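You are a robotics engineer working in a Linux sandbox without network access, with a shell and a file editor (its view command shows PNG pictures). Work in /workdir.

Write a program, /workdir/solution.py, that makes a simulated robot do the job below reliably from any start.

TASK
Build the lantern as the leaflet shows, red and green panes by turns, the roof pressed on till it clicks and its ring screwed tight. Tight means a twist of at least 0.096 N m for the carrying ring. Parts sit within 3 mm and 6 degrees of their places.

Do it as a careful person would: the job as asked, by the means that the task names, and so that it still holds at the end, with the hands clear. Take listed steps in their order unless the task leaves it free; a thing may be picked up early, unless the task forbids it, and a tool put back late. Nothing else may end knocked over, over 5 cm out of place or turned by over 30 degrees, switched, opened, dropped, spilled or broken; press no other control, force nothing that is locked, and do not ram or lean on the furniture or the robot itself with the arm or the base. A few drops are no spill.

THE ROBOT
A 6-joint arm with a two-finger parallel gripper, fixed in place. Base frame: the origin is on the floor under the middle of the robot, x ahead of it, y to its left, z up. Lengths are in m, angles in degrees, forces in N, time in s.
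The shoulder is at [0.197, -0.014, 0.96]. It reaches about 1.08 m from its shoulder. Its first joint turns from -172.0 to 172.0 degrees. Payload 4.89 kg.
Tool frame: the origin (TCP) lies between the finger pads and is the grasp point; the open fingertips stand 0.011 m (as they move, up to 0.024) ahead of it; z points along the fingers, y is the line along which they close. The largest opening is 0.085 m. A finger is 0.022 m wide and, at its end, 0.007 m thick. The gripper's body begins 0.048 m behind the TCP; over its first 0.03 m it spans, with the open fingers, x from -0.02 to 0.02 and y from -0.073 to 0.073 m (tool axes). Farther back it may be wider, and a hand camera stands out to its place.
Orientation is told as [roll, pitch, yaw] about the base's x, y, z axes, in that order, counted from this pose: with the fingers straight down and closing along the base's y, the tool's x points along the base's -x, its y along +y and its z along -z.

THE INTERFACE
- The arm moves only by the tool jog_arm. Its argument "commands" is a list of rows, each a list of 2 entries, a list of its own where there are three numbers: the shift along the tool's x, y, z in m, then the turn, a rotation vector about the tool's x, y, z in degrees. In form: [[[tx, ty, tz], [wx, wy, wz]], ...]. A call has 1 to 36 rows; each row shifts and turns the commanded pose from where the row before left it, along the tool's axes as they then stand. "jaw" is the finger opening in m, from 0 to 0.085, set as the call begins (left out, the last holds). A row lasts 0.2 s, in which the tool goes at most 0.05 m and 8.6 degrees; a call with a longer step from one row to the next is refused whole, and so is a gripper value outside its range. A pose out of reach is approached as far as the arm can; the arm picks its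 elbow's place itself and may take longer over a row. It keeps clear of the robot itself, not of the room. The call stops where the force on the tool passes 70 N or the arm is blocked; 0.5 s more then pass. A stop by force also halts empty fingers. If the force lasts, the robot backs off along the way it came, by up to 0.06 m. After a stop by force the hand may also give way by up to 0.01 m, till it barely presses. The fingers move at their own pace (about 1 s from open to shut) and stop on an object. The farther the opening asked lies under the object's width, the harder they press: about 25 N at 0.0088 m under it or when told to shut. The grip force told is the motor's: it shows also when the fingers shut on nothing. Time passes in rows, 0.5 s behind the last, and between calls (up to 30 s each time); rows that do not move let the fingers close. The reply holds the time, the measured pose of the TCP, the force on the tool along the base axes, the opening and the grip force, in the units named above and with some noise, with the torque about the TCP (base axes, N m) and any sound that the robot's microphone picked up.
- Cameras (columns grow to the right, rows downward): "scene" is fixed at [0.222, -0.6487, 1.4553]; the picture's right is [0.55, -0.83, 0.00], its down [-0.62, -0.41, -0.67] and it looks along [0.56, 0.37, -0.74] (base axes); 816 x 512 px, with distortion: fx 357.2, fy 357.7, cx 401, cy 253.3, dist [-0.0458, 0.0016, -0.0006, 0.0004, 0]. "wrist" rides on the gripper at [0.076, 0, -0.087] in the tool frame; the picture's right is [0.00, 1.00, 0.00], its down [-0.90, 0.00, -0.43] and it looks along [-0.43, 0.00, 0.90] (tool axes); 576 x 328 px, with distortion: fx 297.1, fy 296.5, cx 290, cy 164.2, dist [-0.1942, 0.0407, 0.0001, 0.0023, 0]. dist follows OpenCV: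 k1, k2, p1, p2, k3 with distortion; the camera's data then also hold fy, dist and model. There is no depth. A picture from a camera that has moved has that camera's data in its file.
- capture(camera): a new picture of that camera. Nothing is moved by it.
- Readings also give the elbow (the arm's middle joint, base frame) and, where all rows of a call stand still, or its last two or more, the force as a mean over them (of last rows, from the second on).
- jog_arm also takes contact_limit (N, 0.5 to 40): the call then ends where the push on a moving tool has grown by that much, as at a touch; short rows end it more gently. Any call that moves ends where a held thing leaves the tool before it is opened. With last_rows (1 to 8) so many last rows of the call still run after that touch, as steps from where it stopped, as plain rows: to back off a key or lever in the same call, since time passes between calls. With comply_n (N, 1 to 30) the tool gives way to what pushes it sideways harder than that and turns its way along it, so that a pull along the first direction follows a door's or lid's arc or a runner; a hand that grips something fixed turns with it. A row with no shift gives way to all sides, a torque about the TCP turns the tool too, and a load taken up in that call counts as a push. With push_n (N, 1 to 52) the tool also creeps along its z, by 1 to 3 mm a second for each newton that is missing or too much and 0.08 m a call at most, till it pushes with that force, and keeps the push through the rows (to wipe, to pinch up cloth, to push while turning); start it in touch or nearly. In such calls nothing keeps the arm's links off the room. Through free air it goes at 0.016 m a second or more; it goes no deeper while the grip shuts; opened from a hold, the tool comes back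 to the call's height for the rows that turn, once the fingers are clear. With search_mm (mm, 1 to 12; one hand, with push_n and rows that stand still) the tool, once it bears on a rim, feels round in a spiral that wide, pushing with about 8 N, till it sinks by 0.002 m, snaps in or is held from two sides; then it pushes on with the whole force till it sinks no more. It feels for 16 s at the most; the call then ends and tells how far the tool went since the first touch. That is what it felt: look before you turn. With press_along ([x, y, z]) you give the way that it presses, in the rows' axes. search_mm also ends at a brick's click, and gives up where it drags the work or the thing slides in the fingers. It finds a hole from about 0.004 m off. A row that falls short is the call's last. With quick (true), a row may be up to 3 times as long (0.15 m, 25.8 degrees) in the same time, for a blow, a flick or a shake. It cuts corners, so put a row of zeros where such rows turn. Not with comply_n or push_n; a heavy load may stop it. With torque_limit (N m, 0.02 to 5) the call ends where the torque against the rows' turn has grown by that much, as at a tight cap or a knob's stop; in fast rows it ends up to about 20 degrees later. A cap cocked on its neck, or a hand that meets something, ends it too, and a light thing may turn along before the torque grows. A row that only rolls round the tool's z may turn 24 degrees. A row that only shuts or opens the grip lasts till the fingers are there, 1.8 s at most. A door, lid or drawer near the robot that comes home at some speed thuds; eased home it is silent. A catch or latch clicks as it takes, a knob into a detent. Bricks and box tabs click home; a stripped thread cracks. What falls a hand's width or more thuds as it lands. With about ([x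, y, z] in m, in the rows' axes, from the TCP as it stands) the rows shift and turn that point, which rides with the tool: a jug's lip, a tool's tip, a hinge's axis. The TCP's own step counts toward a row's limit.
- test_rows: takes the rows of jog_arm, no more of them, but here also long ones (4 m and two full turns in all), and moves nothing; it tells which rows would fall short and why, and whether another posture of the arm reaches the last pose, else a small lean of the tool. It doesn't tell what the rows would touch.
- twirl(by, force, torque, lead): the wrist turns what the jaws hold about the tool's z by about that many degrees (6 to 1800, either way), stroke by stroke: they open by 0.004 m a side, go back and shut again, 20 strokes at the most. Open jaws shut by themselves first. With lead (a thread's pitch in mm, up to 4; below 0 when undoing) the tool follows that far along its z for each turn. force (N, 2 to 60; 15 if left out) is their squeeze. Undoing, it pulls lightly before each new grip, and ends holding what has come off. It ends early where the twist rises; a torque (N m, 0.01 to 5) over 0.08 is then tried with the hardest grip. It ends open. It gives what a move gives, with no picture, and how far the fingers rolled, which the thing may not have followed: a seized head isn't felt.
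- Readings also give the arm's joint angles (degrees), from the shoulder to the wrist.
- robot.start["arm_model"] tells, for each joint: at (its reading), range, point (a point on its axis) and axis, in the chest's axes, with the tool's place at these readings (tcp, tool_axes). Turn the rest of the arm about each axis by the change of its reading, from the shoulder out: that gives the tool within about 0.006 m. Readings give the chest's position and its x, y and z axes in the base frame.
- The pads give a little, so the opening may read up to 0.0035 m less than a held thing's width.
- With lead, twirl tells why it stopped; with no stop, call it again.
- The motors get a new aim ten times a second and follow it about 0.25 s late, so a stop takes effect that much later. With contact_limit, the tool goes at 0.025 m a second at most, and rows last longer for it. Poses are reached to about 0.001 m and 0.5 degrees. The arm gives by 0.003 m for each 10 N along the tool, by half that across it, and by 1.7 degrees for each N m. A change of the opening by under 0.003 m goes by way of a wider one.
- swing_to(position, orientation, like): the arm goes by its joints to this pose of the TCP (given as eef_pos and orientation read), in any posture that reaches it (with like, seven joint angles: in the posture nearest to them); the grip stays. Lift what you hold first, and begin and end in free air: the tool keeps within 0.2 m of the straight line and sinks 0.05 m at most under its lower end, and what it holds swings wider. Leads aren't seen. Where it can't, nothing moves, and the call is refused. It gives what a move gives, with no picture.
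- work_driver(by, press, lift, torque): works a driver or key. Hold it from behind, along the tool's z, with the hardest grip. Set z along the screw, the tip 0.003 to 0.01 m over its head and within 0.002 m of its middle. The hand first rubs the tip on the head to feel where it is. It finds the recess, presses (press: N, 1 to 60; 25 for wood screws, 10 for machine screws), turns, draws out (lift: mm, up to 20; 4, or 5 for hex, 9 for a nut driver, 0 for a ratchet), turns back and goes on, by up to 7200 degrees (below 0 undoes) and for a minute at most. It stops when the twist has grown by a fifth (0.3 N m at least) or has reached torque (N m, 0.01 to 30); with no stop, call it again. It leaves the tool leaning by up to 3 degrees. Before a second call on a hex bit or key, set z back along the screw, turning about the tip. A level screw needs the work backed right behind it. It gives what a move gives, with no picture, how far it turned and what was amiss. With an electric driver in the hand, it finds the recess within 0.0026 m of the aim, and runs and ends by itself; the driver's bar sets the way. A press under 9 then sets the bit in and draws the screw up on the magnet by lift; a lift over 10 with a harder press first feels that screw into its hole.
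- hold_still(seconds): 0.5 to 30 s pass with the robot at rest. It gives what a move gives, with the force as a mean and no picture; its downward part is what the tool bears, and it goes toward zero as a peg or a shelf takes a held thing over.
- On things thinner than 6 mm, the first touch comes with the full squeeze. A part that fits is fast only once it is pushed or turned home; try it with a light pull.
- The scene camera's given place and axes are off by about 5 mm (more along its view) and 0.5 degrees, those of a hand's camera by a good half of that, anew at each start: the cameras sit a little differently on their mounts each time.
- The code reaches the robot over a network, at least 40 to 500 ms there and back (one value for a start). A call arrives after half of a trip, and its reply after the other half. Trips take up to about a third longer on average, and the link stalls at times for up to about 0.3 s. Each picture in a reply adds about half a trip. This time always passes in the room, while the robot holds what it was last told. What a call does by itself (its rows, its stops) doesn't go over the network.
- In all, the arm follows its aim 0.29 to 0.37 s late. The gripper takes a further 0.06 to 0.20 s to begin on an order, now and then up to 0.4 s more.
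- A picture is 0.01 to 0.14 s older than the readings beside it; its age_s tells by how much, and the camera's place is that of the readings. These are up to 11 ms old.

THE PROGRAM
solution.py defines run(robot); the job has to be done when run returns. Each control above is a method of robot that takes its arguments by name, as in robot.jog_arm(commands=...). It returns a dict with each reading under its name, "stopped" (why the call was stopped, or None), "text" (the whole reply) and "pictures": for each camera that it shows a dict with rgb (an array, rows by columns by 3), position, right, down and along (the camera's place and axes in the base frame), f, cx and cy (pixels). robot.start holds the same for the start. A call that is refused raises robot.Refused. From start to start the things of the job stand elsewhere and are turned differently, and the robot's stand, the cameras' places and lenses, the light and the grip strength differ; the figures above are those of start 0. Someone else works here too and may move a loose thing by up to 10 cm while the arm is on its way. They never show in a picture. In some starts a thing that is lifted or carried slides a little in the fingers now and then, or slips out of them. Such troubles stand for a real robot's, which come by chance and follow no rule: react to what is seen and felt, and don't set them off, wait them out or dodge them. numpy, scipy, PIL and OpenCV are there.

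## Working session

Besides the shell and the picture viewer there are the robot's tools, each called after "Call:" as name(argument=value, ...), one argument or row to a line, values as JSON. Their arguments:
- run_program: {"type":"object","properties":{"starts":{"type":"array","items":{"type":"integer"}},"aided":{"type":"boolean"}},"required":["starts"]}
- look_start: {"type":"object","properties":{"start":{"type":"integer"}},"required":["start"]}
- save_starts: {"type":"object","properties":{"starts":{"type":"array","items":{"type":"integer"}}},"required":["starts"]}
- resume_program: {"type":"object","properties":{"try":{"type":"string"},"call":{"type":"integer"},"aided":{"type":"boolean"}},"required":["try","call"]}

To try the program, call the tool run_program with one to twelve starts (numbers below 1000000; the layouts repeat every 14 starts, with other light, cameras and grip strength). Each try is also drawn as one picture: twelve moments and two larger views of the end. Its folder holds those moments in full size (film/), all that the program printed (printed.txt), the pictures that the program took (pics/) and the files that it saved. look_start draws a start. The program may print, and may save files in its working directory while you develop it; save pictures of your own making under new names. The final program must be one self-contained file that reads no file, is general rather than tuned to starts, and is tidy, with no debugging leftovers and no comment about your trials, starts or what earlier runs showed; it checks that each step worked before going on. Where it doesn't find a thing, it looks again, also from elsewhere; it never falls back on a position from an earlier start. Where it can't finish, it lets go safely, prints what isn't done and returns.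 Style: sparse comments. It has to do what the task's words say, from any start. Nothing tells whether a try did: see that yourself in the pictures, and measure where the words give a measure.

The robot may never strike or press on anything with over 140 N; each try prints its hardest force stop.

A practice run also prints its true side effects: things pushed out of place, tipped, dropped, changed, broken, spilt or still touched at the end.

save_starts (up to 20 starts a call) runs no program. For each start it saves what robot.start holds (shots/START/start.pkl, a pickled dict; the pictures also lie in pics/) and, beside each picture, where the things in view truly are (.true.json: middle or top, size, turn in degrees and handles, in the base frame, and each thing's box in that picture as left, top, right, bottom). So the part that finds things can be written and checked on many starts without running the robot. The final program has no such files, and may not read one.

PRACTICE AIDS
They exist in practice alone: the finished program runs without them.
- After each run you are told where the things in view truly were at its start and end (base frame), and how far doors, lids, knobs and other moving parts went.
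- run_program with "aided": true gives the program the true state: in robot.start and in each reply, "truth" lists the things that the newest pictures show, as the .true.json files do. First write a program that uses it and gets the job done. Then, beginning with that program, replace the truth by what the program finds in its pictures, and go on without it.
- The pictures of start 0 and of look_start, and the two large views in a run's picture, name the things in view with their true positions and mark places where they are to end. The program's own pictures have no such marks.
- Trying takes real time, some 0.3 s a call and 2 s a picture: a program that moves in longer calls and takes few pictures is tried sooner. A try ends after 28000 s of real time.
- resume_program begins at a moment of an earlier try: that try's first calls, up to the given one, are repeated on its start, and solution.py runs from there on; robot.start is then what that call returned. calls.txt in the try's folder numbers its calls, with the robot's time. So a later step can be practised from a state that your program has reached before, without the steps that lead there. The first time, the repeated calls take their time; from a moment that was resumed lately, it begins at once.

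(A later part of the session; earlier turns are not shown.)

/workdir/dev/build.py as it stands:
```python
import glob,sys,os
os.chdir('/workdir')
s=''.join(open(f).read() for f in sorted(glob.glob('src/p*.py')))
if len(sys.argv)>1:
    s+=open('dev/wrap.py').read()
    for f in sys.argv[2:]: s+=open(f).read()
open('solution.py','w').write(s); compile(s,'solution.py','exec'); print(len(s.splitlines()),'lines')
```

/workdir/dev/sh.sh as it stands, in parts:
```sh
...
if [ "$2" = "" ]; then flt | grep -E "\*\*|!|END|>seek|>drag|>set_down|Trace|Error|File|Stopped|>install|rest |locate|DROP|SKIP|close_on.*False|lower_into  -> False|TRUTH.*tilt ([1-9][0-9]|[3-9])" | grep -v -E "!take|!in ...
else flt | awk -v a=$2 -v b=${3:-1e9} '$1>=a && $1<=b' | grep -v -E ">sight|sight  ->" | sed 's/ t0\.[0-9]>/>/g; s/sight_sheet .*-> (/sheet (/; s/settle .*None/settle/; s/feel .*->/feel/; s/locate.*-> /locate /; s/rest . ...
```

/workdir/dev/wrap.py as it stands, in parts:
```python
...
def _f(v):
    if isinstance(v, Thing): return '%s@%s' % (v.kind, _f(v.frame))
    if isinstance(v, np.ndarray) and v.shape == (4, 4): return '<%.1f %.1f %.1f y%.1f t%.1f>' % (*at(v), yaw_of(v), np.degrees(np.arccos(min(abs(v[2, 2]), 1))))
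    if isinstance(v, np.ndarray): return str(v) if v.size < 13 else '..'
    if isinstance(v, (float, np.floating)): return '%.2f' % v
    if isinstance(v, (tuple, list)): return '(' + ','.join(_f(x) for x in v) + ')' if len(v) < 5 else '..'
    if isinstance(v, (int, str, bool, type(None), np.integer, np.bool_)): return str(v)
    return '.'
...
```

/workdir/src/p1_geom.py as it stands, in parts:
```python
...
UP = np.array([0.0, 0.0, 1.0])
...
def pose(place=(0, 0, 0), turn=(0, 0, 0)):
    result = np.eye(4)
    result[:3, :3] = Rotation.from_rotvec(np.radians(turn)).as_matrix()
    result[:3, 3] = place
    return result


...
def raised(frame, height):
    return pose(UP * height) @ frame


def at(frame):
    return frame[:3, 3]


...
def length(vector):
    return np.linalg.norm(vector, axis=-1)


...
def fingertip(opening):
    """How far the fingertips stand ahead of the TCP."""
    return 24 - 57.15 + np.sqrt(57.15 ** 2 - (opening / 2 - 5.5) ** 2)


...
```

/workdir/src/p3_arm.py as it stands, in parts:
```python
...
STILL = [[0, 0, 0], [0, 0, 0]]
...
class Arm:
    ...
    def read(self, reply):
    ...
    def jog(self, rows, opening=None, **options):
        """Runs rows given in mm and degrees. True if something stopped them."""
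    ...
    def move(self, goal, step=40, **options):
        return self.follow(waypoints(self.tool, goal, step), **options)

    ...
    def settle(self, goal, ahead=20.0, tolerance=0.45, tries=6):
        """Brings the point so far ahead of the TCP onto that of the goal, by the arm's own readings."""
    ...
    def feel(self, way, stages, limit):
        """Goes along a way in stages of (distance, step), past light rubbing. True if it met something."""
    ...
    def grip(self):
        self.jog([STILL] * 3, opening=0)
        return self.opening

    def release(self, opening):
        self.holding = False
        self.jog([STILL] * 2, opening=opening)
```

```bash
cd /workdir && sed -n '/#405 /,/#415 /p' runs/014_start2/joints.txt 2>/dev/null | cut -c1-200 | sed -E 's/\[[^]]*\] w/ w/'; grep -B12 -A6 "#473" runs/014_start2/log.txt | cut -c1-180
cat > dev/x_pop.py <<'E'

def run(robot):
    arm = Arm(robot)
    def show(tag): print(tag, _f(arm.tool), 'F', arm.force, _S['rep'].get('heard'), arm.stopped[:40], [(t['name'], t['centre']) for t in _S['rep'].get('truth', []) if 'roof' in t['name']])
    arm.jog([STILL] * 4); show('start')
    for k in range(8):
        arm.jog([[(0, 0, -1), (0, 0, 0)]] + [STILL] * 4); show('up')
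    for k in range(11):
        arm.jog([[(0, 0, 1), (0, 0, 0)]] + [STILL] * 4); show('down')
    for k in range(9):
        arm.jog([[(0, 0, -1), (0, 0, 0)]] + [STILL] * 4); show('up')
    for f in (3, 5, 8, 12):
        arm.jog([STILL] * 8, push_n=f); show('push %d' % f)
E
python3 dev/build.py dev dev/x_pop.py
```

```text
 730.4 #435   settle <801.6 -329.6 962.2 y56.5 t0.3>,41.11 -> None miss[-0.04  0.07  0.2 ]
 733.4 #437   feel [-0. -0. -1.],((12,2),(0,5),(1.10,2)),4 -> True <801.5 -329.5 957.4 y56.8 t0.2> F[-1.1  0.1  0.2]
 735.4 #439   settle <801.8 -326.1 962.2 y56.5 t0.3>,41.11 -> None miss[0.26 0.3  0.4 ]
 738.5 #441   feel [-0. -0. -1.],((12,2),(0,5),(1.10,2)),4 -> True <801.2 -326.7 958.6 y56.3 t0.5> F[ 2.  -2.2  1.3]
 747.7 #449   settle <803.2 -330.4 962.2 y56.5 t0.3>,41.11 -> None miss[-0.23  0.3   0.4 ]
 750.7 #451   feel [-0. -0. -1.],((12,2),(0,5),(1.10,2)),4 -> True <802.7 -330.0 958.4 y56.3 t0.3> F[0.5 0.9 1.6]
 753.9 #454   settle <804.8 -328.1 962.2 y56.5 t0.3>,41.11 -> None miss[ 0.2   0.25 -0.4 ]
 756.7 #456   feel [-0. -0. -1.],((12,2),(0,5),(1.10,2)),4 -> True <804.2 -328.5 957.7 y56.3 t0.4> F[ 0.3 -0.8 -0.8]
 758.7 #458   settle <800.2 -328.4 962.2 y56.5 t0.3>,41.11 -> None miss[-0.09 -0.35 -0.9 ]
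 761.8 #460   feel [-0. -0. -1.],((12,2),(0,5),(1.10,2)),4 -> True <801.2 -328.2 957.6 y56.8 t0.4> F[ 0.6 -0.6  0.8]
 767.3 #465   settle <804.3 -325.6 962.2 y56.5 t0.3>,41.11 -> None miss[ 0.03  0.15 -0.2 ]
 771.3 #468   feel [-0. -0. -1.],((12,2),(0,5),(1.10,2)),4 -> True <804.5 -325.4 959.6 y56.7 t0.1> F[-0.6 -1.   0.7]
 777.0 #473    **  {'heard': 'snap'} <800.8 -330.5 961.6 y56.8 t0.1> w5.4
 779.4 #475   settle <800.7 -330.9 962.2 y56.5 t0.3>,41.11 -> None miss[-0.   -0.31 -0.3 ]
 782.1 #477   feel [-0. -0. -1.],((12,2),(0,5),(1.10,2)),4 -> True <800.6 -330.4 961.6 y56.7 t0.1> F[ 0.  -0.1  1. ]
 784.0 #479   settle <800.0 -326.6 962.2 y56.5 t0.3>,41.11 -> None miss[0.26 0.22 0.  ]
 785.2 #480   feel [-0. -0. -1.],((12,2),(0,5),(1.10,2)),4 -> True <799.7 -326.6 961.5 y56.2 t0.1> F[-0.7 -0.2  0.4]
 788.3 #483   settle <805.0 -329.9 962.2 y56.5 t0.3>,41.11 -> None miss[-0.13 -0.09  0.2 ]
 789.7 #484   feel [-0. -0. -1.],((12,2),(0,5),(1.10,2)),4 -> True <804.9 -329.9 961.7 y56.2 t0.1> F[ 0.4 -0.1  0.1]
1662 lines
```

Call:
resume_program(
  try="017_start9",
  call=418,
  aided=true,
)

```text
start 9: the program ran to its end; ended at 781 s after 33 calls; force stops 0; side effects: ln ring is still touched; picture: runs/018_start9/film.png
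truly, at the start (base frame, m): lantern base middle [0.748, -0.218, 0.795], turned 151.0 degrees; red glass pane middle [1.018, 0.071, 0.779], turned -45.0 degrees; red glass pane middle [0.99, 0.042, 0.779], turned -45.0 degrees; green glass pane middle [0.962, 0.014, 0.779], turned -45.0 degrees; red glass pane middle [0.933, -0.014, 0.779], turned -45.0 degrees; green glass pane middle [0.905, -0.042, 0.779], turned -45.0 degrees; green glass pane middle [0.877, -0.071, 0.779], turned -45.0 degrees; pierced band middle [0.636, -0.311, 0.762], turned -45.0 degrees; pierced band middle [0.608, -0.339, 0.762], turned -45.0 degrees; pierced band middle [0.58, -0.368, 0.762], turned -45.0 degrees; pierced band middle [0.552, -0.396, 0.762], turned -45.0 degrees; pierced band middle [0.523, -0.424, 0.762], turned -45.0 degrees; pierced band middle [0.495, -0.453, 0.762], turned -45.0 degrees; candle cup middle [0.896, -0.425, 0.765], turned -104.0 degrees; tea light middle [0.911, -0.247, 0.748], turned 19.0 degrees; lantern roof middle [0.711, -0.488, 0.777], turned -150.0 degrees
truly, at the end (base frame, m): lantern base middle [0.748, -0.218, 0.795], turned 151.0 degrees; red glass pane middle [0.748, -0.272, 0.789], turned 1.0 degrees; green glass pane middle [0.701, -0.245, 0.789], turned -59.0 degrees; pierced band middle [0.748, -0.272, 0.834], turned 1.0 degrees; pierced band middle [0.702, -0.245, 0.834], turned -60.0 degrees; lantern roof middle [0.747, -0.218, 0.879], turned -150.0 degrees; carrying ring middle [0.747, -0.218, 0.937], turned -29.0 degrees
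])]
down <747.8 -217.8 958.7 y-29.3 t0.2> F [-0.06 -0.24 -2.24] None  [('lantern roof', [0.746, -0.217, 0.885])]
down <747.9 -218.3 956.8 y-29.3 t0.2> F [-0.07  0.27 -2.16] None  [('lantern roof', [0.746, -0.218, 0.883])]
down <747.9 -218.5 956.0 y-29.3 t0.3> F [ 1.37 -0.36 -2.2 ] None  [('lantern roof', [0.747, -0.218, 0.882])]
down <748.3 -218.4 955.4 y-29.3 t0.2> F [ 0.81 -0.29 -2.09] None  [('lantern roof', [0.747, -0.218, 0.881])]
down <748.2 -218.4 954.0 y-29.3 t0.3> F [ 1.36 -0.45 -1.91] None  [('lantern roof', [0.747, -0.218, 0.88])]
down <748.3 -218.5 953.7 y-29.3 t0.2> F [ 0.7  -0.62  1.4 ] None  [('lantern roof', [0.747, -0.218, 0.88])]
down <748.1 -218.4 952.9 y-29.3 t0.1> F [-0.29 -0.62  2.86] None  [('lantern roof', [0.747, -0.218, 0.879])]
down <748.1 -218.4 952.9 y-29.3 t0.1> F [-0.35 -0.22  5.03] None  [('lantern roof', [0.747, -0.218, 0.879])]
down <748.1 -218.4 952.9 y-29.3 t0.1> F [ 0.02 -0.5   4.62] None  [('lantern roof', [0.747, -0.218, 0.879])]
down <748.1 -218.4 952.9 y-29.3 t0.1> F [-0.46  0.15  6.64] None  [('lantern roof', [0.747, -0.218, 0.879])]
up <748.1 -218.4 952.9 y-29.3 t0.1> F [-0.75  0.15  6.98] None  [('lantern roof', [0.747, -0.218, 0.879])]
up <748.1 -218.4 952.9 y-29.3 t0.1> F [-0.14 -0.17  4.85] None  [('lantern roof', [0.747, -0.218, 0.879])]
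up <748.1 -218.4 952.9 y-29.3 t0.1> F [ 0.28 -0.31  0.71] None  [('lantern roof', [0.747, -0.218, 0.879])]
up <748.1 -218.4 952.9 y-29.3 t0.1> F [-0.1   0.2   0.16] None  [('lantern roof', [0.747, -0.218, 0.879])]
up <748.2 -218.4 953.2 y-29.3 t0.2> F [-0.12  0.35 -2.14] None  [('lantern roof', [0.747, -0.218, 0.879])]
up <748.4 -218.7 954.5 y-29.3 t0.2> F [ 0.51 -0.35 -2.35] None  [('lantern roof', [0.747, -0.218, 0.881])]
up <748.7 -218.9 955.9 y-29.3 t0.2> F [ 0.05 -0.01 -2.41] None  [('lantern roof', [0.747, -0.218, 0.882])]
up <748.3 -218.3 956.8 y-29.3 t0.2> F [ 0.    0.18 -2.36] None  [('lantern roof', [0.747, -0.218, 0.883])]
up <748.2 -218.3 957.5 y-29.3 t0.2> F [-0.15 -0.12 -2.08] None  [('lantern roof', [0.747, -0.218, 0.884])]
push 3 <748.0 -218.3 952.9 y-29.3 t0.1> F [ 0.33 -0.55  1.46] None  [('lantern roof', [0.747, -0.218, 0.879])]
push 5 <748.0 -218.3 952.9 y-29.3 t0.1> F [ 0.2  -0.6   4.64] None  [('lantern roof', [0.747, -0.218, 0.879])]
push 8 <747.9 -218.3 952.9 y-29.3 t0.1> F [-0.21 -0.55  7.15] None  [('lantern roof', [0.747, -0.218, 0.879])]
push 12 <747.9 -218.3 952.9 y-29.3 t0.1> F [-0.84  0.22 11.28] None  [('lantern roof', [0.747, -0.218, 0.879])]
```

```bash
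cd /workdir && cut -c1-130 runs/018_start9/printed.txt | head -14; grep -A28 "install roof" runs/017_start1/log.txt | grep -v -E "refine|snap [0-9]|TRUTH" | cut -c1-200 | tail -9; for r in 017_start1 017_start2 017_start3 017_start9 017_start12; do n=$(grep "'snap'" runs/$r/log.txt | head -1 | sed -E 's/.*#([0-9]+) .*/\1/'); echo $r; grep -A3 -B1 " #$n " runs/$r/joints.txt | sed -E 's/\[[^]]*\] w/ w/' | cut -c1-150; done
```

```text
start <747.9 -218.5 953.0 y-29.3 t0.1> F [-0.26  0.06 -0.26] None  [('lantern roof', [0.747, -0.218, 0.879])]
up <748.0 -218.5 953.3 y-29.3 t0.2> F [-0.08  0.08 -2.  ] None  [('lantern roof', [0.746, -0.218, 0.879])]
up <748.5 -218.1 954.1 y-29.3 t0.2> F [ 0.59 -0.87 -0.88] None  [('lantern roof', [0.747, -0.218, 0.88])]
up <748.2 -218.4 954.8 y-29.3 t0.3> F [ 1.63 -0.78 -2.27] None  [('lantern roof', [0.747, -0.218, 0.881])]
up <748.5 -218.6 956.1 y-29.3 t0.2> F [ 0.92 -0.37 -2.07] None  [('lantern roof', [0.747, -0.218, 0.882])]
up <748.4 -218.6 957.4 y-29.3 t0.2> F [-0.17 -0.16 -2.2 ] None  [('lantern roof', [0.747, -0.218, 0.884])]
up <748.5 -218.6 958.8 y-29.3 t0.2> F [ 0.07 -0.16 -2.19] None  [('lantern roof', [0.747, -0.218, 0.885])]
up <748.5 -218.6 958.7 y-29.3 t0.2> F [ 0.   -0.24 -2.4 ] None  [('lantern roof', [0.747, -0.218, 0.885])]
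up <747.6 -217.8 960.0 y-29.3 t0.2> F [-0.02  0.24 -1.98] None  [('lantern roof', [0.746, -0.217, 0.886])]
down <747.9 -218.0 959.3 y-29.3 t0.2> F [-0.02 -0.53 -2.3 ] None  [('lantern roof', [0.746, -0.217, 0.885])]
down <747.8 -217.8 958.7 y-29.3 t0.2> F [-0.06 -0.24 -2.24] None  [('lantern roof', [0.746, -0.217, 0.885])]
down <747.9 -218.3 956.8 y-29.3 t0.2> F [-0.07  0.27 -2.16] None  [('lantern roof', [0.746, -0.218, 0.883])]
down <747.9 -218.5 956.0 y-29.3 t0.3> F [ 1.37 -0.36 -2.2 ] None  [('lantern roof', [0.747, -0.218, 0.882])]
down <748.3 -218.4 955.4 y-29.3 t0.2> F [ 0.81 -0.29 -2.09] None  [('lantern roof', [0.747, -0.218, 0.881])]
 703.2 #394   >lower_into <837.6 -272.5 841.5 y47.4 t0.0>,8.00
 706.6 #397    settle <837.6 -272.5 934.3 y-15.0 t0.1>,75.81 -> None miss[ 0.2  -0.06  0.4 ]
 709.5 #398     ** stopped in row 11: the force on the tool changed by as much as was asked {'heard': 'snap'} <837.8 -272.0 917.3 y-14.7 t0.2> w26.1
 710.7 #399    feel [-0. -0. -1.],((15,2),(0,5),(6.00,2)),4 -> True <837.8 -272.0 917.3 y-14.7 t0.2> F[-2.3  3.4  0.2]
 710.7 #399   lower_into  -> True 
 710.7 #399  deliver  -> True 
 710.7 #399  >press_roof 
 712.5 #400   let_go  -> None F[ 0.01  0.24 -0.19]
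 713.7 #401 >install ring,<0.0 0.0 172.4 y0.0 t0.0>,..,175.50
017_start1
706.6 #397 <837.8 -272.4 933.9 y-14.8 t0.2>  w26.1 F[-0.3, -0.1, -1.5] T[0.01, -0.01, 0.01] 
709.5 #398 <837.8 -272.0 917.3 y-14.7 t0.2>  w26.1 F[-1.9, 2.8, -3.1] T[-0.1, -0.01, 0.04] stopped in row 11: the force on the tool changed by as much
710.7 #399 <837.8 -272.0 917.3 y-14.7 t0.2>  w26.1 F[-2.3, 3.4, 0.2] T[-0.03, 0.0, 0.01] stopped in row 3: the force on the tool changed by as much a
712.5 #400 <837.8 -271.9 917.3 y-14.7 t0.2>  w36.3 F[0.01, 0.24, -0.19] T[0.0, 0.03, -0.02] 
713.7 #401 <836.9 -272.7 957.4 y-14.7 t0.6>  w36.3 F[-0.7, -0.9, -0.1] T[0.0, 0.01, 0.0] 
017_start2
956.6 #478 <802.0 -328.6 935.5 y-7.5 t0.2>  w25.5 F[-0.7, 0.2, -1.4] T[0.02, 0.0, 0.03] 
959.5 #479 <802.0 -328.8 918.2 y-7.5 t0.3>  w25.5 F[-1.5, -1.3, -2.2] T[0.1, -0.05, -0.03] stopped in row 11: the force on the tool changed by as much
960.8 #480 <802.0 -328.8 918.2 y-7.5 t0.3>  w25.5 F[-1.1, -0.9, 0.0] T[0.04, 0.03, 0.0] stopped in row 2: the force on the tool changed by as much a
962.2 #481 <802.6 -328.0 918.2 y-7.5 t0.3>  w35.7 F[0.07, 0.14, -0.08] T[0.04, -0.02, 0.01] 
963.4 #482 <801.9 -328.8 957.9 y-7.5 t0.2>  w35.7 F[-0.6, 0.4, 0.1] T[0.02, 0.02, 0.03] 
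017_start3
759.6 #442 <815.4 -310.0 920.4 y-27.6 t0.0>  w26.0 F[0.0, 1.5, -0.6] T[0.03, -0.03, 0.01] stopped in row 3: the force on the tool changed by as much a
761.5 #443 <814.1 -308.5 918.3 y-27.6 t0.1>  w26.0 F[-4.25, 4.06, 7.86] T[0.05, 0.16, -0.03] 
764.1 #444 <814.0 -308.4 918.3 y-27.6 t0.1>  w36.0 F[0.17, 0.03, -0.01] T[-0.03, 0.01, 0.02] 
765.2 #445 <815.2 -309.5 952.4 y-27.6 t0.1>  w36.0 F[0.3, 0.2, 0.8] T[0.0, 0.0, 0.0] 
770.0 #446 <577.0 -602.2 824.7 y-108.9 t0.2>  w30.1 F[0.3, 0.9, -0.4] T[-0.01, 0.0, 0.0] 
017_start9
683.0 #395 <748.1 -218.4 935.7 y-36.5 t0.1>  w26.1 F[0.5, 0.0, -1.4] T[-0.02, 0.01, 0.03] 
685.8 #396 <748.0 -218.1 918.8 y-36.5 t0.1>  w26.1 F[1.1, -4.9, -3.0] T[0.07, -0.02, 0.04] stopped in row 11: the force on the tool changed by as much
687.0 #397 <747.9 -218.4 918.7 y-36.5 t0.1>  w26.1 F[0.8, -4.0, -1.5] T[0.02, -0.06, 0.06] stopped in row 2: the force on the tool changed by as much 
688.7 #398 <747.9 -218.5 918.7 y-36.5 t0.1>  w36.1 F[-0.14, -0.25, -0.4] T[0.0, 0.04, 0.0] 
690.0 #399 <747.3 -218.2 959.4 y-36.5 t0.2>  w36.1 F[0.2, 0.0, 0.1] T[-0.02, 0.01, -0.01] 
017_start12
869.0 #476 <748.0 -145.6 934.7 y-35.9 t0.2>  w26.0 F[0.9, -0.3, -2.1] T[0.02, -0.02, 0.02] 
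871.9 #477 <748.2 -145.8 917.7 y-35.9 t0.3>  w26.0 F[2.2, -2.2, -4.6] T[0.07, 0.0, 0.03] stopped in row 11: the force on the tool changed by as much 
873.3 #478 <748.2 -145.8 917.6 y-35.9 t0.3>  w26.0 F[-0.9, 0.0, -0.3] T[0.05, -0.01, 0.02] stopped in row 2: the force on the tool changed by as much 
874.9 #479 <748.2 -145.8 917.7 y-35.9 t0.3>  w36.2 F[-0.09, 0.14, -0.01] T[-0.01, 0.0, -0.05] 
876.1 #480 <747.4 -146.0 956.2 y-35.9 t0.3>  w36.2 F[-0.1, 0.3, 0.1] T[0.0, 0.02, -0.01] 
```

```bash
cd /workdir && cat > dev/x_pop.py <<'E'

def run(robot):
    arm = Arm(robot)
    def show(tag): print(tag, _f(arm.tool), 'w%.1f' % arm.opening, 'F', arm.force, _S['rep'].get('heard'), arm.stopped[:40], [t['centre'] for t in _S['rep'].get('truth', []) if 'roof' in t['name']])
    top = arm.tool
    arm.release(46); show('open')
    # the fingers close along the hoop's thin side, on the roof's boss
    goal = pose(at(top) * (1, 1, 0) + UP * (842 + 58 + fingertip(25.5) - 5.5)) @ pose(-at(top)) @ top
    arm.settle(goal); show('down')
    arm.grip(); show('grip')
    for f in (5, 8, 12, 18):
        arm.jog([STILL] * 8, push_n=f); show('push %d' % f)
    if not arm.latched:
        for h in (3, 6, 12):
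            arm.move(raised(arm.tool, h + 4), 3); show('up %d' % h)
            arm.feel(-UP, [(h + 10, 2)], 4); show('feel')
            arm.jog([STILL] * 8, push_n=12); show('push')
            if arm.latched: break
E
python3 dev/build.py dev dev/x_pop.py
```

```text
1667 lines
```

Call:
resume_program(
  try="017_start9",
  call=418,
  aided=true,
)

```text
start 9: the program ran to its end; ended at 741 s after 12 calls; force stops 0; side effects: ln roof is still touched; picture: runs/019_start9/film.png
truly, at the start (base frame, m): lantern base middle [0.748, -0.218, 0.795], turned 151.0 degrees; red glass pane middle [1.018, 0.071, 0.779], turned -45.0 degrees; red glass pane middle [0.99, 0.042, 0.779], turned -45.0 degrees; green glass pane middle [0.962, 0.014, 0.779], turned -45.0 degrees; red glass pane middle [0.933, -0.014, 0.779], turned -45.0 degrees; green glass pane middle [0.905, -0.042, 0.779], turned -45.0 degrees; green glass pane middle [0.877, -0.071, 0.779], turned -45.0 degrees; pierced band middle [0.636, -0.311, 0.762], turned -45.0 degrees; pierced band middle [0.608, -0.339, 0.762], turned -45.0 degrees; pierced band middle [0.58, -0.368, 0.762], turned -45.0 degrees; pierced band middle [0.552, -0.396, 0.762], turned -45.0 degrees; pierced band middle [0.523, -0.424, 0.762], turned -45.0 degrees; pierced band middle [0.495, -0.453, 0.762], turned -45.0 degrees; candle cup middle [0.896, -0.425, 0.765], turned -104.0 degrees; tea light middle [0.911, -0.247, 0.748], turned 19.0 degrees; lantern roof middle [0.711, -0.488, 0.777], turned -150.0 degrees
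truly, at the end (base frame, m): lantern base middle [0.748, -0.218, 0.795], turned 151.0 degrees; red glass pane middle [0.748, -0.272, 0.789], turned 1.0 degrees; green glass pane middle [0.701, -0.245, 0.789], turned -59.0 degrees; pierced band middle [0.748, -0.272, 0.834], turned 1.0 degrees; pierced band middle [0.702, -0.245, 0.834], turned -60.0 degrees; lantern roof middle [0.748, -0.218, 0.879], turned -150.0 degrees; carrying ring middle [0.748, -0.218, 0.937], turned -29.0 degrees
open <747.9 -218.5 953.0 y-29.3 t0.1> w46.1 F [-0.08  0.16 -0.16] None  [[0.747, -0.218, 0.879]]
down <747.9 -218.7 918.2 y-29.3 t0.1> w46.1 F [-0.4 -0.6 -0.6] None  [[0.747, -0.218, 0.879]]
grip <749.0 -219.2 918.3 y-29.3 t0.1> w25.7 F [ 2.32 -0.76  0.05] snap  [[0.748, -0.218, 0.879]]
push 5 <749.0 -219.1 918.3 y-29.3 t0.2> w25.7 F [ 1.99 -1.31  5.1 ] None  [[0.748, -0.218, 0.879]]
push 8 <749.0 -219.1 918.3 y-29.3 t0.2> w25.7 F [ 1.35 -0.97  7.42] None  [[0.748, -0.218, 0.879]]
push 12 <749.0 -219.1 918.3 y-29.3 t0.2> w25.7 F [ 0.51 -0.12 12.04] None  [[0.748, -0.218, 0.879]]
push 18 <749.0 -219.1 918.3 y-29.3 t0.3> w25.7 F [-0.63  0.21 17.2 ] None  [[0.748, -0.218, 0.879]]
```

```bash
cd /workdir && cat > dev/x_pop.py <<'E'

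def run(robot):
    arm = Arm(robot)
    def show(tag): print(tag, _f(arm.tool), 'w%.1f' % arm.opening, 'g', _S['rep']['grasp_force'], 'F', arm.force, _S['rep'].get('heard'), arm.stopped[:30], [t['centre'] for t in _S['rep'].get('truth', []) if 'ring' in t['name']])
    show('start')
    arm.jog([STILL] * 3, opening=4.5); show('soft')
    arm.move(raised(arm.tool, -7), 2); show('down')
    for k in range(8):
        arm.jog([[(0, 0, 1), (0, 0, 0)]] + [STILL] * 3); show('step')
        if arm.force[2] > 3: break
E
python3 dev/build.py dev dev/x_pop.py
```

```text
1659 lines
```

Call:
resume_program(
  try="017_start9",
  call=416,
  aided=true,
)

```text
start 9: the program ran to its end; ended at 732 s after 10 calls; force stops 0; side effects: ln ring is still touched; picture: runs/020_start9/film.png
truly, at the start (base frame, m): lantern base middle [0.748, -0.218, 0.795], turned 151.0 degrees; red glass pane middle [1.018, 0.071, 0.779], turned -45.0 degrees; red glass pane middle [0.99, 0.042, 0.779], turned -45.0 degrees; green glass pane middle [0.962, 0.014, 0.779], turned -45.0 degrees; red glass pane middle [0.933, -0.014, 0.779], turned -45.0 degrees; green glass pane middle [0.905, -0.042, 0.779], turned -45.0 degrees; green glass pane middle [0.877, -0.071, 0.779], turned -45.0 degrees; pierced band middle [0.636, -0.311, 0.762], turned -45.0 degrees; pierced band middle [0.608, -0.339, 0.762], turned -45.0 degrees; pierced band middle [0.58, -0.368, 0.762], turned -45.0 degrees; pierced band middle [0.552, -0.396, 0.762], turned -45.0 degrees; pierced band middle [0.523, -0.424, 0.762], turned -45.0 degrees; pierced band middle [0.495, -0.453, 0.762], turned -45.0 degrees; candle cup middle [0.896, -0.425, 0.765], turned -104.0 degrees; tea light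 middle [0.911, -0.247, 0.748], turned 19.0 degrees; lantern roof middle [0.711, -0.488, 0.777], turned -150.0 degrees
truly, at the end (base frame, m): lantern base middle [0.748, -0.218, 0.795], turned 151.0 degrees; red glass pane middle [0.749, -0.272, 0.789], turned 1.0 degrees; green glass pane middle [0.701, -0.245, 0.789], turned -59.0 degrees; pierced band middle [0.748, -0.272, 0.834], turned 1.0 degrees; pierced band middle [0.702, -0.245, 0.834], turned -59.0 degrees; lantern roof middle [0.748, -0.218, 0.879], turned -149.0 degrees; carrying ring middle [0.748, -0.218, 0.937], turned -29.0 degrees
start <747.9 -218.3 965.5 y-29.3 t0.2> w5.9 g 41.8 F [ 0.1  0.3 -1. ] None  []
soft <747.9 -218.3 965.3 y-29.3 t0.2> w5.9 g 8.3 F [-0.04  0.22 -0.69] None  []
down <748.4 -218.7 958.1 y-29.3 t0.2> w5.9 g 8.1 F [-0.3  0.3 -0.6] None  []
step <748.0 -218.4 957.3 y-29.3 t0.2> w5.9 g 8.0 F [ 0.1  -0.06 -0.56] None  []
step <747.4 -218.0 956.3 y-29.3 t0.2> w5.9 g 7.9 F [ 0.11 -0.04 -0.22] None  []
step <748.1 -218.2 955.7 y-29.3 t0.2> w5.9 g 8.2 F [ 0.72  0.06 -0.08] None  []
step <748.2 -218.3 955.4 y-29.3 t0.2> w5.9 g 8.0 F [ 0.63 -0.42  1.57] None  []
step <748.9 -218.9 953.1 y-29.3 t0.2> w5.9 g 7.6 F [ 2.72 -1.2   1.06] None  []
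step <748.9 -218.9 953.1 y-29.3 t0.2> w5.9 g 8.5 F [ 3.   -1.62  0.51] None  []
step <748.9 -218.9 953.1 y-29.3 t0.2> w5.9 g 8.2 F [ 3.37 -1.94  2.56] None  []
step <748.9 -218.9 953.1 y-29.3 t0.3> w5.9 g 8.3 F [ 3.02 -1.47  4.79] None  []
```

```bash
cd /workdir && cat > dev/x_pop.py <<'E'

def run(robot):
    arm = Arm(robot)
    def show(tag): print(tag, _f(arm.tool), 'w%.1f' % arm.opening, 'g', _S['rep']['grasp_force'], 'F', arm.force, _S['rep'].get('heard'), arm.stopped[:30], [t['centre'][2] for t in _S['rep'].get('truth', []) if 'ring' in t['name'] or 'roof' in t['name']])
    top = arm.tool
    arm.jog([STILL] * 3, opening=arm.opening - 0.7); show('soft')
    arm.jog([[(0, 0, 2), (0, 0, 0)]] * 8, contact_limit=3); show('down')
    arm.jog([STILL] * 5, push_n=4); show('push')
    for k in range(4):
        arm.jog([[(0, 0, -1), (0, 0, 0)]] + [STILL] * 3); show('up')
    arm.jog([STILL] * 5, push_n=2); show('push')
    arm.grip(); show('grip')
    for k in range(3):
        arm.jog([[(0, 0, 0), (0, 0, -8)]] * 3 + [STILL] * 2); show('back')
    for k in range(12):
        arm.jog([[(0, 0, -1), (0, 0, 0)]] + [STILL] * 3); show('up')
E
python3 dev/build.py dev dev/x_pop.py
```

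```text
1665 lines
```

Call:
resume_program(
  try="017_start9",
  call=416,
  aided=true,
)

```text
start 9: the program ran to its end; ended at 756 s after 24 calls; force stops 0; side effects: ln ring is still touched; picture: runs/021_start9/film.png
truly, at the start (base frame, m): lantern base middle [0.748, -0.218, 0.795], turned 151.0 degrees; red glass pane middle [1.018, 0.071, 0.779], turned -45.0 degrees; red glass pane middle [0.99, 0.042, 0.779], turned -45.0 degrees; green glass pane middle [0.962, 0.014, 0.779], turned -45.0 degrees; red glass pane middle [0.933, -0.014, 0.779], turned -45.0 degrees; green glass pane middle [0.905, -0.042, 0.779], turned -45.0 degrees; green glass pane middle [0.877, -0.071, 0.779], turned -45.0 degrees; pierced band middle [0.636, -0.311, 0.762], turned -45.0 degrees; pierced band middle [0.608, -0.339, 0.762], turned -45.0 degrees; pierced band middle [0.58, -0.368, 0.762], turned -45.0 degrees; pierced band middle [0.552, -0.396, 0.762], turned -45.0 degrees; pierced band middle [0.523, -0.424, 0.762], turned -45.0 degrees; pierced band middle [0.495, -0.453, 0.762], turned -45.0 degrees; candle cup middle [0.896, -0.425, 0.765], turned -104.0 degrees; tea light middle [0.911, -0.247, 0.748], turned 19.0 degrees; lantern roof middle [0.711, -0.488, 0.777], turned -150.0 degrees
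truly, at the end (base frame, m): lantern base middle [0.748, -0.218, 0.795], turned 151.0 degrees; red glass pane middle [0.749, -0.272, 0.789], turned 1.0 degrees; green glass pane middle [0.701, -0.245, 0.789], turned -59.0 degrees; pierced band middle [0.748, -0.272, 0.834], turned 1.0 degrees; pierced band middle [0.701, -0.245, 0.834], turned -59.0 degrees; lantern roof middle [0.748, -0.218, 0.879], turned -149.0 degrees; carrying ring middle [0.747, -0.219, 0.946], turned 43.0 degrees
soft <747.9 -218.3 965.3 y-29.3 t0.2> w5.9 g 4.2 F [-0.04  0.22 -0.69] None  [0.879, 0.949]
down <748.6 -218.7 953.3 y-29.3 t0.2> w5.9 g 4.0 F [ 0.5  0.5 -3.9] None stopped in row 8: the force on [0.879, 0.937]
push <748.5 -218.9 953.0 y-29.3 t0.2> w5.9 g 4.1 F [-0.35  0.28  2.94] None  [0.879, 0.937]
up <748.5 -218.9 953.0 y-29.3 t0.2> w5.9 g 4.1 F [-0.16  0.14  2.44] None  [0.879, 0.937]
up <748.1 -218.5 953.1 y-29.3 t0.2> w5.9 g 4.1 F [ 1.93 -0.85  0.21] None  [0.879, 0.937]
up <748.2 -218.5 953.8 y-29.3 t0.2> w5.9 g 3.9 F [ 0.77 -0.2  -0.58] None  [0.879, 0.938]
up <748.1 -218.5 954.6 y-29.3 t0.2> w5.9 g 3.8 F [-0.18 -0.19 -0.51] None  [0.879, 0.939]
push <748.0 -218.4 953.0 y-29.3 t0.2> w5.9 g 4.0 F [-0.24  0.08  1.96] None  [0.879, 0.937]
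grip <748.0 -218.5 953.0 y-29.3 t0.2> w5.9 g 41.6 F [-0.83  0.32  4.06] None  [0.879, 0.937]
back <748.0 -218.3 953.0 y-5.3 t0.2> w5.9 g 41.5 F [1.89 0.4  3.67] None  [0.879, 0.937]
back <748.1 -218.4 953.0 y18.4 t0.1> w5.9 g 42.0 F [0.55 1.52 3.85] None  [0.879, 0.937]
back <748.1 -218.2 953.0 y42.8 t0.2> w5.9 g 41.4 F [1.32 1.97 4.07] None  [0.879, 0.937]
up <747.8 -217.9 953.1 y42.8 t0.4> w5.9 g 41.5 F [3.35 0.84 1.88] None  [0.879, 0.937]
up <747.9 -217.9 953.1 y42.8 t0.3> w5.9 g 42.0 F [ 2.19  1.54 -0.27] None  [0.879, 0.937]
up <747.8 -218.1 953.7 y42.8 t0.3> w5.9 g 41.3 F [ 2.1   1.55 -0.86] None  [0.879, 0.938]
up <747.8 -218.3 954.4 y42.8 t0.3> w5.9 g 41.6 F [ 2.1   1.62 -0.87] None  [0.879, 0.938]
up <747.7 -218.1 955.1 y42.8 t0.3> w5.9 g 40.9 F [ 2.02  2.06 -1.02] None  [0.879, 0.939]
up <747.7 -218.4 957.3 y42.8 t0.4> w5.9 g 41.3 F [-0.19  0.05 -0.71] None  [0.879, 0.941]
up <747.6 -218.1 958.0 y42.8 t0.4> w5.9 g 41.4 F [ 0.07  0.3  -0.5 ] None  [0.879, 0.942]
up <747.7 -218.3 959.1 y42.8 t0.4> w5.9 g 41.7 F [ 0.    0.19 -0.63] None  [0.879, 0.943]
up <747.7 -218.4 959.0 y42.8 t0.4> w5.9 g 41.5 F [-0.11  0.15 -0.51] None  [0.879, 0.943]
up <747.7 -218.4 960.3 y42.8 t0.4> w5.9 g 41.4 F [-0.31 -0.27 -0.45] None  [0.879, 0.944]
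up <747.6 -218.4 961.7 y42.8 t0.4> w5.9 g 41.7 F [ 0.02  0.07 -0.13] None  [0.879, 0.946]
up <747.7 -218.4 962.3 y42.8 t0.4> w5.9 g 41.3 F [-0.05  0.04 -0.74] None  [0.879, 0.946]
```

```bash
cd /workdir && head -6 runs/021_start9/printed.txt
```

```text
soft <747.9 -218.3 965.3 y-29.3 t0.2> w5.9 g 4.2 F [-0.04  0.22 -0.69] None  [0.879, 0.949]
down <748.6 -218.7 953.3 y-29.3 t0.2> w5.9 g 4.0 F [ 0.5  0.5 -3.9] None stopped in row 8: the force on [0.879, 0.937]
push <748.5 -218.9 953.0 y-29.3 t0.2> w5.9 g 4.1 F [-0.35  0.28  2.94] None  [0.879, 0.937]
up <748.5 -218.9 953.0 y-29.3 t0.2> w5.9 g 4.1 F [-0.16  0.14  2.44] None  [0.879, 0.937]
up <748.1 -218.5 953.1 y-29.3 t0.2> w5.9 g 4.1 F [ 1.93 -0.85  0.21] None  [0.879, 0.937]
up <748.2 -218.5 953.8 y-29.3 t0.2> w5.9 g 3.9 F [ 0.77 -0.2  -0.58] None  [0.879, 0.938]
```

```bash
cd /workdir && cat > dev/x_pop.py <<'E'

def run(robot):
    arm = Arm(robot)
    def show(tag): print(tag, _f(arm.tool), 'g', _S['rep']['grasp_force'], 'F', arm.force, _S['rep'].get('heard'), [t['centre'][2] for t in _S['rep'].get('truth', []) if 'ring' in t['name'] or 'roof' in t['name']])
    top = arm.tool
    rnd = np.random.default_rng(1)
    for k in range(20):
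        off = np.r_[rnd.normal(size=2) * 0.7, 0]
        arm.settle(pose(off) @ top, tries=3)
        if k < 14: arm.jog([STILL] * 3, opening=arm.opening - 0.7)
        met = arm.feel(-UP, [(15, 2), (1, 2)], 4); show('%d off %.1f %s' % (k, length(off), met))
        if not arm.latched and k: break
        arm.latched = True
        arm.jog([[(0, 0, 0), (0, 0, -5)]] * 2, push_n=2)
        arm.jog([[(0, 0, -2), (0, 0, 0)]] * 5 + [STILL] * 2)
        if not arm.latched or arm.force[2] < -1.5: show('stuck'); break
        # take the same hold again
        arm.grip()
E
python3 dev/build.py dev dev/x_pop.py
```

```text
1667 lines
```

Call:
resume_program(
  try="017_start9",
  call=416,
  aided=true,
)

```text
start 9: the program ran to its end; ended at 743 s after 16 calls; force stops 0; side effects: ln ring is still touched; picture: runs/022_start9/film.png
truly, at the start (base frame, m): lantern base middle [0.748, -0.218, 0.795], turned 151.0 degrees; red glass pane middle [1.018, 0.071, 0.779], turned -45.0 degrees; red glass pane middle [0.99, 0.042, 0.779], turned -45.0 degrees; green glass pane middle [0.962, 0.014, 0.779], turned -45.0 degrees; red glass pane middle [0.933, -0.014, 0.779], turned -45.0 degrees; green glass pane middle [0.905, -0.042, 0.779], turned -45.0 degrees; green glass pane middle [0.877, -0.071, 0.779], turned -45.0 degrees; pierced band middle [0.636, -0.311, 0.762], turned -45.0 degrees; pierced band middle [0.608, -0.339, 0.762], turned -45.0 degrees; pierced band middle [0.58, -0.368, 0.762], turned -45.0 degrees; pierced band middle [0.552, -0.396, 0.762], turned -45.0 degrees; pierced band middle [0.523, -0.424, 0.762], turned -45.0 degrees; pierced band middle [0.495, -0.453, 0.762], turned -45.0 degrees; candle cup middle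 [0.896, -0.425, 0.765], turned -104.0 degrees; tea light middle [0.911, -0.247, 0.748], turned 19.0 degrees; lantern roof middle [0.711, -0.488, 0.777], turned -150.0 degrees
truly, at the end (base frame, m): lantern base middle [0.747, -0.218, 0.795], turned 152.0 degrees; red glass pane middle [0.749, -0.272, 0.789], turned 2.0 degrees; green glass pane middle [0.701, -0.247, 0.789], turned -58.0 degrees; pierced band middle [0.749, -0.272, 0.834], turned 3.0 degrees; pierced band middle [0.702, -0.246, 0.834], turned -58.0 degrees; lantern roof middle [0.747, -0.218, 0.88], turned -144.0 degrees; carrying ring middle [0.747, -0.219, 0.945], turned -19.0 degrees
0 off 0.6 True <748.4 -218.4 952.9 y-29.3 t0.2> g 4.1 F [ 0.5 -0.4  0.2] None [0.879, 0.937]
1 off 0.9 True <748.4 -218.6 953.0 y-29.4 t0.3> g 3.7 F [0.5 0.4 0.8] None [0.879, 0.937]
stuck <748.0 -219.0 961.1 y-19.4 t0.4> g 5.7 F [ 0.    0.04 -0.49] pop [0.88, 0.945]
```

```bash
cd /workdir && python3 - <<'E'
s=open('dev/x_pop.py').read()
s=s.replace("        arm.jog([[(0, 0, 0), (0, 0, -5)]] * 2, push_n=2)\n","")
s=s.replace("arm.jog([[(0, 0, -2), (0, 0, 0)]] * 5 + [STILL] * 2)","arm.jog([[(0, 0, -1), (0, 0, 0)]] * 10 + [STILL] * 2); show('  lifted')")
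open('dev/x_pop.py','w').write(s)
E
python3 dev/build.py dev dev/x_pop.py
```

```text
1666 lines
```

Call:
resume_program(
  try="017_start9",
  call=416,
  aided=true,
)

```text
start 9: the program ran to its end; ended at 772 s after 34 calls; force stops 0; side effects: ln ring is still touched; picture: runs/023_start9/film.png
truly, at the start (base frame, m): lantern base middle [0.748, -0.218, 0.795], turned 151.0 degrees; red glass pane middle [1.018, 0.071, 0.779], turned -45.0 degrees; red glass pane middle [0.99, 0.042, 0.779], turned -45.0 degrees; green glass pane middle [0.962, 0.014, 0.779], turned -45.0 degrees; red glass pane middle [0.933, -0.014, 0.779], turned -45.0 degrees; green glass pane middle [0.905, -0.042, 0.779], turned -45.0 degrees; green glass pane middle [0.877, -0.071, 0.779], turned -45.0 degrees; pierced band middle [0.636, -0.311, 0.762], turned -45.0 degrees; pierced band middle [0.608, -0.339, 0.762], turned -45.0 degrees; pierced band middle [0.58, -0.368, 0.762], turned -45.0 degrees; pierced band middle [0.552, -0.396, 0.762], turned -45.0 degrees; pierced band middle [0.523, -0.424, 0.762], turned -45.0 degrees; pierced band middle [0.495, -0.453, 0.762], turned -45.0 degrees; candle cup middle [0.896, -0.425, 0.765], turned -104.0 degrees; tea light middle [0.911, -0.247, 0.748], turned 19.0 degrees; lantern roof middle [0.711, -0.488, 0.777], turned -150.0 degrees
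truly, at the end (base frame, m): lantern base middle [0.748, -0.218, 0.795], turned 151.0 degrees; red glass pane middle [0.749, -0.272, 0.789], turned 1.0 degrees; green glass pane middle [0.701, -0.245, 0.789], turned -59.0 degrees; pierced band middle [0.748, -0.272, 0.834], turned 1.0 degrees; pierced band middle [0.702, -0.245, 0.834], turned -59.0 degrees; lantern roof middle [0.749, -0.218, 0.879], turned -149.0 degrees; carrying ring middle [0.749, -0.218, 0.937], turned -29.0 degrees
0 off 0.6 True <748.4 -218.4 952.9 y-29.3 t0.2> g 4.1 F [ 0.5 -0.4  0.2] None [0.879, 0.937]
  lifted <748.2 -217.4 962.4 y-29.3 t0.2> g 4.6 F [ 0.02  0.14 -0.25] None [0.879, 0.946]
1 off 0.9 True <748.5 -219.1 953.1 y-29.3 t0.1> g 3.8 F [0.7 0.1 0.2] None [0.879, 0.937]
  lifted <749.1 -219.5 962.8 y-29.3 t0.1> g 3.9 F [ 0.1  -0.11 -0.21] None [0.879, 0.947]
2 off 0.7 True <748.7 -218.6 952.9 y-29.3 t0.4> g 4.0 F [ 0.2 -0.6 -0.8] None [0.879, 0.937]
  lifted <748.1 -218.5 963.9 y-29.3 t0.4> g 3.0 F [ 0.07  0.24 -0.38] None [0.879, 0.942]
3 off 0.6 True <748.0 -218.2 958.6 y-29.3 t0.5> g 7.5 F [-0.2 -1.5  0.1] None [0.879, 0.937]
  lifted <746.5 -217.7 969.0 y-29.3 t0.4> g 7.5 F [-0.11 -0.24 -0.36] None [0.879, 0.948]
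4 off 0.3 True <748.7 -218.4 958.6 y-29.3 t0.4> g 7.2 F [ 0.2 -0.3 -0.4] None [0.879, 0.937]
```

```bash
cd /workdir && head -20 runs/023_start9/printed.txt
```

```text
0 off 0.6 True <748.4 -218.4 952.9 y-29.3 t0.2> g 4.1 F [ 0.5 -0.4  0.2] None [0.879, 0.937]
  lifted <748.2 -217.4 962.4 y-29.3 t0.2> g 4.6 F [ 0.02  0.14 -0.25] None [0.879, 0.946]
1 off 0.9 True <748.5 -219.1 953.1 y-29.3 t0.1> g 3.8 F [0.7 0.1 0.2] None [0.879, 0.937]
  lifted <749.1 -219.5 962.8 y-29.3 t0.1> g 3.9 F [ 0.1  -0.11 -0.21] None [0.879, 0.947]
2 off 0.7 True <748.7 -218.6 952.9 y-29.3 t0.4> g 4.0 F [ 0.2 -0.6 -0.8] None [0.879, 0.937]
  lifted <748.1 -218.5 963.9 y-29.3 t0.4> g 3.0 F [ 0.07  0.24 -0.38] None [0.879, 0.942]
3 off 0.6 True <748.0 -218.2 958.6 y-29.3 t0.5> g 7.5 F [-0.2 -1.5  0.1] None [0.879, 0.937]
  lifted <746.5 -217.7 969.0 y-29.3 t0.4> g 7.5 F [-0.11 -0.24 -0.36] None [0.879, 0.948]
4 off 0.3 True <748.7 -218.4 958.6 y-29.3 t0.4> g 7.2 F [ 0.2 -0.3 -0.4] None [0.879, 0.937]
```

```bash
cd /workdir && grep -E "pop|snap'" runs/023_start9/log.txt | cut -c1-200; tail -8 runs/023_start9/joints.txt | sed -E 's/\[[^]]*\] w/ w/' | cut -c1-150
```

```text
 770.3 #33  ** stopped in row 5: the force on the tool changed by as much as was asked {'heard': 'pop'} <748.4 -218.2 958.6 y-29.3 t0.4> w5.2
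760.5 #27 <748.0 -218.2 958.6 y-29.3 t0.5>  w5.2 F[-0.2, -1.5, 0.1] T[0.0, -0.06, 0.03] stopped in row 3: the force on the tool changed by as much a
763.6 #28 <746.5 -217.7 969.0 y-29.3 t0.4>  w5.2 F[-0.11, -0.24, -0.36] T[-0.03, 0.02, 0.02] 
765.2 #29 <746.5 -217.6 968.8 y-29.3 t0.4>  w5.2 F[-0.13, -0.03, -0.3] T[-0.02, 0.0, 0.0] 
766.1 #30 <749.0 -217.6 966.4 y-29.3 t0.4>  w5.2 F[0.0, -0.4, -0.6] T[-0.01, 0.02, 0.01] 
767.3 #31 <748.4 -218.3 965.0 y-29.3 t0.4>  w5.2 F[-0.6, -0.3, 0.4] T[0.0, 0.0, 0.01] 
768.6 #32 <748.4 -218.3 964.9 y-29.3 t0.4>  w5.2 F[-0.07, 0.2, -0.54] T[0.02, -0.02, 0.0] 
770.3 #33 <748.4 -218.2 958.6 y-29.3 t0.4>  w5.2 F[0.2, 1.2, -1.2] T[0.06, -0.04, 0.02] stopped in row 5: the force on the tool changed by as much a
771.5 #34 <748.7 -218.4 958.6 y-29.3 t0.4>  w5.2 F[0.2, -0.3, -0.4] T[0.0, -0.02, 0.01] stopped in row 3: the force on the tool changed by as much a
```

```bash
cd /workdir
for r in 017_start1 017_start3 017_start12 017_start5; do echo == $r; grep -B9 "lower_into  -> False" runs/$r/log.txt | grep -E ">lower|feel|sheet|False|stopped" | sed 's/ t0\.[0-9]>/>/g; s/sight_sheet .*-> (/sheet (/; s/feel \[[^]]*\]/feel/; s/  */ /g' | cut -c1-150 | head -16; done
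```

```text
== 017_start1
 159.3 #88 >lower_into <837.8 -272.5 800.5 y-42.5>,7.20
 164.8 #91 feel,((15,2),(0,5),(5.20,2)),4 -> False <837.8 -272.8 830.8 y-42.7> F[0.2 0.7 2.9]
 166.4 #92 lower_into -> False 
 413.6 #226 >lower_into <890.0 -284.2 757.5 y77.4>,92.00
 429.1 #235 feel,((15,2),(80.00,5),(10.00,2)),4 -> True <890.3 -283.5 834.6 y-102.4> F[ 2.5 -0.4 0.5]
 429.1 #236 sheet (<889.1 -289.4 765.0 y77.6>,0.75) d[-5.8 -0. 1.5]
 432.1 #238 feel,((9.74,3)),7 -> False <890.2 -283.9 828.8 y-102.4> F[1.6 0.7 6.5]
 437.2 #239 lower_into -> False 
== 017_start3
 394.2 #231 >lower_into <791.0 -356.8 758.4 y-206.2>,92.00
 400.9 #236 feel,((15,2),(80.00,5),(10.00,2)),4 -> True <789.6 -356.1 915.3 y-26.0> F[-0.8 -0.3 0. ]
 400.9 #237 sheet (<788.7 -355.9 850.7 y-206.0>,1.00) d[1. 0. 0.5]
 412.5 #239 feel,((14.90,3)),7 -> False <792.3 -357.3 823.3 y-26.0> F[-0.9 1.1 6. ]
 417.5 #240 lower_into -> False 
== 017_start12
 372.1 #198 >lower_into <725.4 -193.6 758.2 y-26.8>,92.00
 384.1 #207 feel,((15,2),(80.00,5),(10.00,2)),4 -> True <724.6 -192.8 915.3 y-27.0> F[-0.4 0.1 -0.6]
 384.1 #208 sheet (<724.8 -193.2 850.6 y-27.0>,1.00) d[0.2 0. 0.5]
 400.3 #211 feel,((15.40,3)),7 -> False <725.2 -193.5 823.5 y-26.9> F[ 0. -2.3 3.5]
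 405.3 #212 lower_into -> False 
 752.9 #414 >lower_into <779.1 -190.5 820.2 y-146.8>,30.00
 761.1 #419 feel,((15,2),(18.00,5),(10.00,2)),4 -> True <778.6 -190.7 869.3 y33.1> F[ 4.7 -1.8 -2.4]
 761.1 #420 sheet (<779.8 -190.0 832.6 y-146.9>,0.29) d[-1.8 0. -1. ]
 763.4 #421 feel,((16.10,3)),7 -> False <778.7 -190.8 855.6 y33.1> F[1.4 1.8 5.2]
 765.8 #422 lower_into -> False 
 787.4 #430 >lower_into <778.3 -191.0 820.2 y-147.2>,30.00
 799.9 #439 feel,((15,2),(18.00,5),(10.00,2)),4 -> True <777.9 -190.9 880.0 y32.7> F[ 1.4 -0.9 -0.8]
 799.9 #440 sheet (<778.9 -190.4 843.8 y-147.3>,0.34) d[-0.6 0. -0.25]
 804.0 #442 feel,((26.80,3)),7 -> False <778.0 -190.9 855.5 y32.7> F[ 2.7 -1.5 5.4]
 806.5 #443 lower_into -> False 
== 017_start5
 254.9 #143 >lower_into <834.2 -275.2 758.4 y-202.4>,92.00
 267.2 #149 feel,((15,2),(80.00,5),(10.00,2)),4 -> True <834.2 -275.0 837.7 y-22.4> F[1.2 0. 0. ]
 267.2 #150 sheet (<837.5 -276.2 768.8 y-202.4>,0.88) d[-3.8 -0. -2.75]
 269.5 #151 feel,((14.15,3)),7 -> False <833.8 -275.1 824.5 y-22.4> F[2.2 0.7 2. ]
 274.6 #152 lower_into -> False 
 296.6 #160 >lower_into <834.1 -275.0 758.4 y-202.4>,92.00
 308.8 #168 feel,((15,2),(80.00,5),(10.00,2)),4 -> True <831.5 -275.2 916.5 y-22.5> F[ 0.5 -0.4 0.9]
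 308.8 #169 sheet (<831.8 -275.3 850.8 y-202.5>,1.00) d[2.8 0. 2. ]
 321.7 #171 feel,((14.81,3)),7 -> False <834.1 -275.0 824.5 y-22.4> F[-0.6 -0.1 5.7]
 326.8 #172 lower_into -> False 
 349.0 #180 >lower_into <833.5 -276.6 758.4 y-202.4>,92.00
 359.6 #187 feel,((15,2),(80.00,5),(10.00,2)),4 -> True <832.0 -276.4 916.6 y-22.5> F[ 0.1 1.1 -0.1]
 359.6 #188 sheet (<832.0 -276.3 850.4 y-202.5>,1.00) d[0.8 0. 0.25]
 373.1 #191 feel,((14.50,3)),7 -> False <833.8 -274.7 824.7 y-22.4> F[-0.8 -0.9 5.1]
 378.2 #192 lower_into -> False 
 400.9 #200 >lower_into <834.6 -273.7 758.4 y-202.3>,92.00
```

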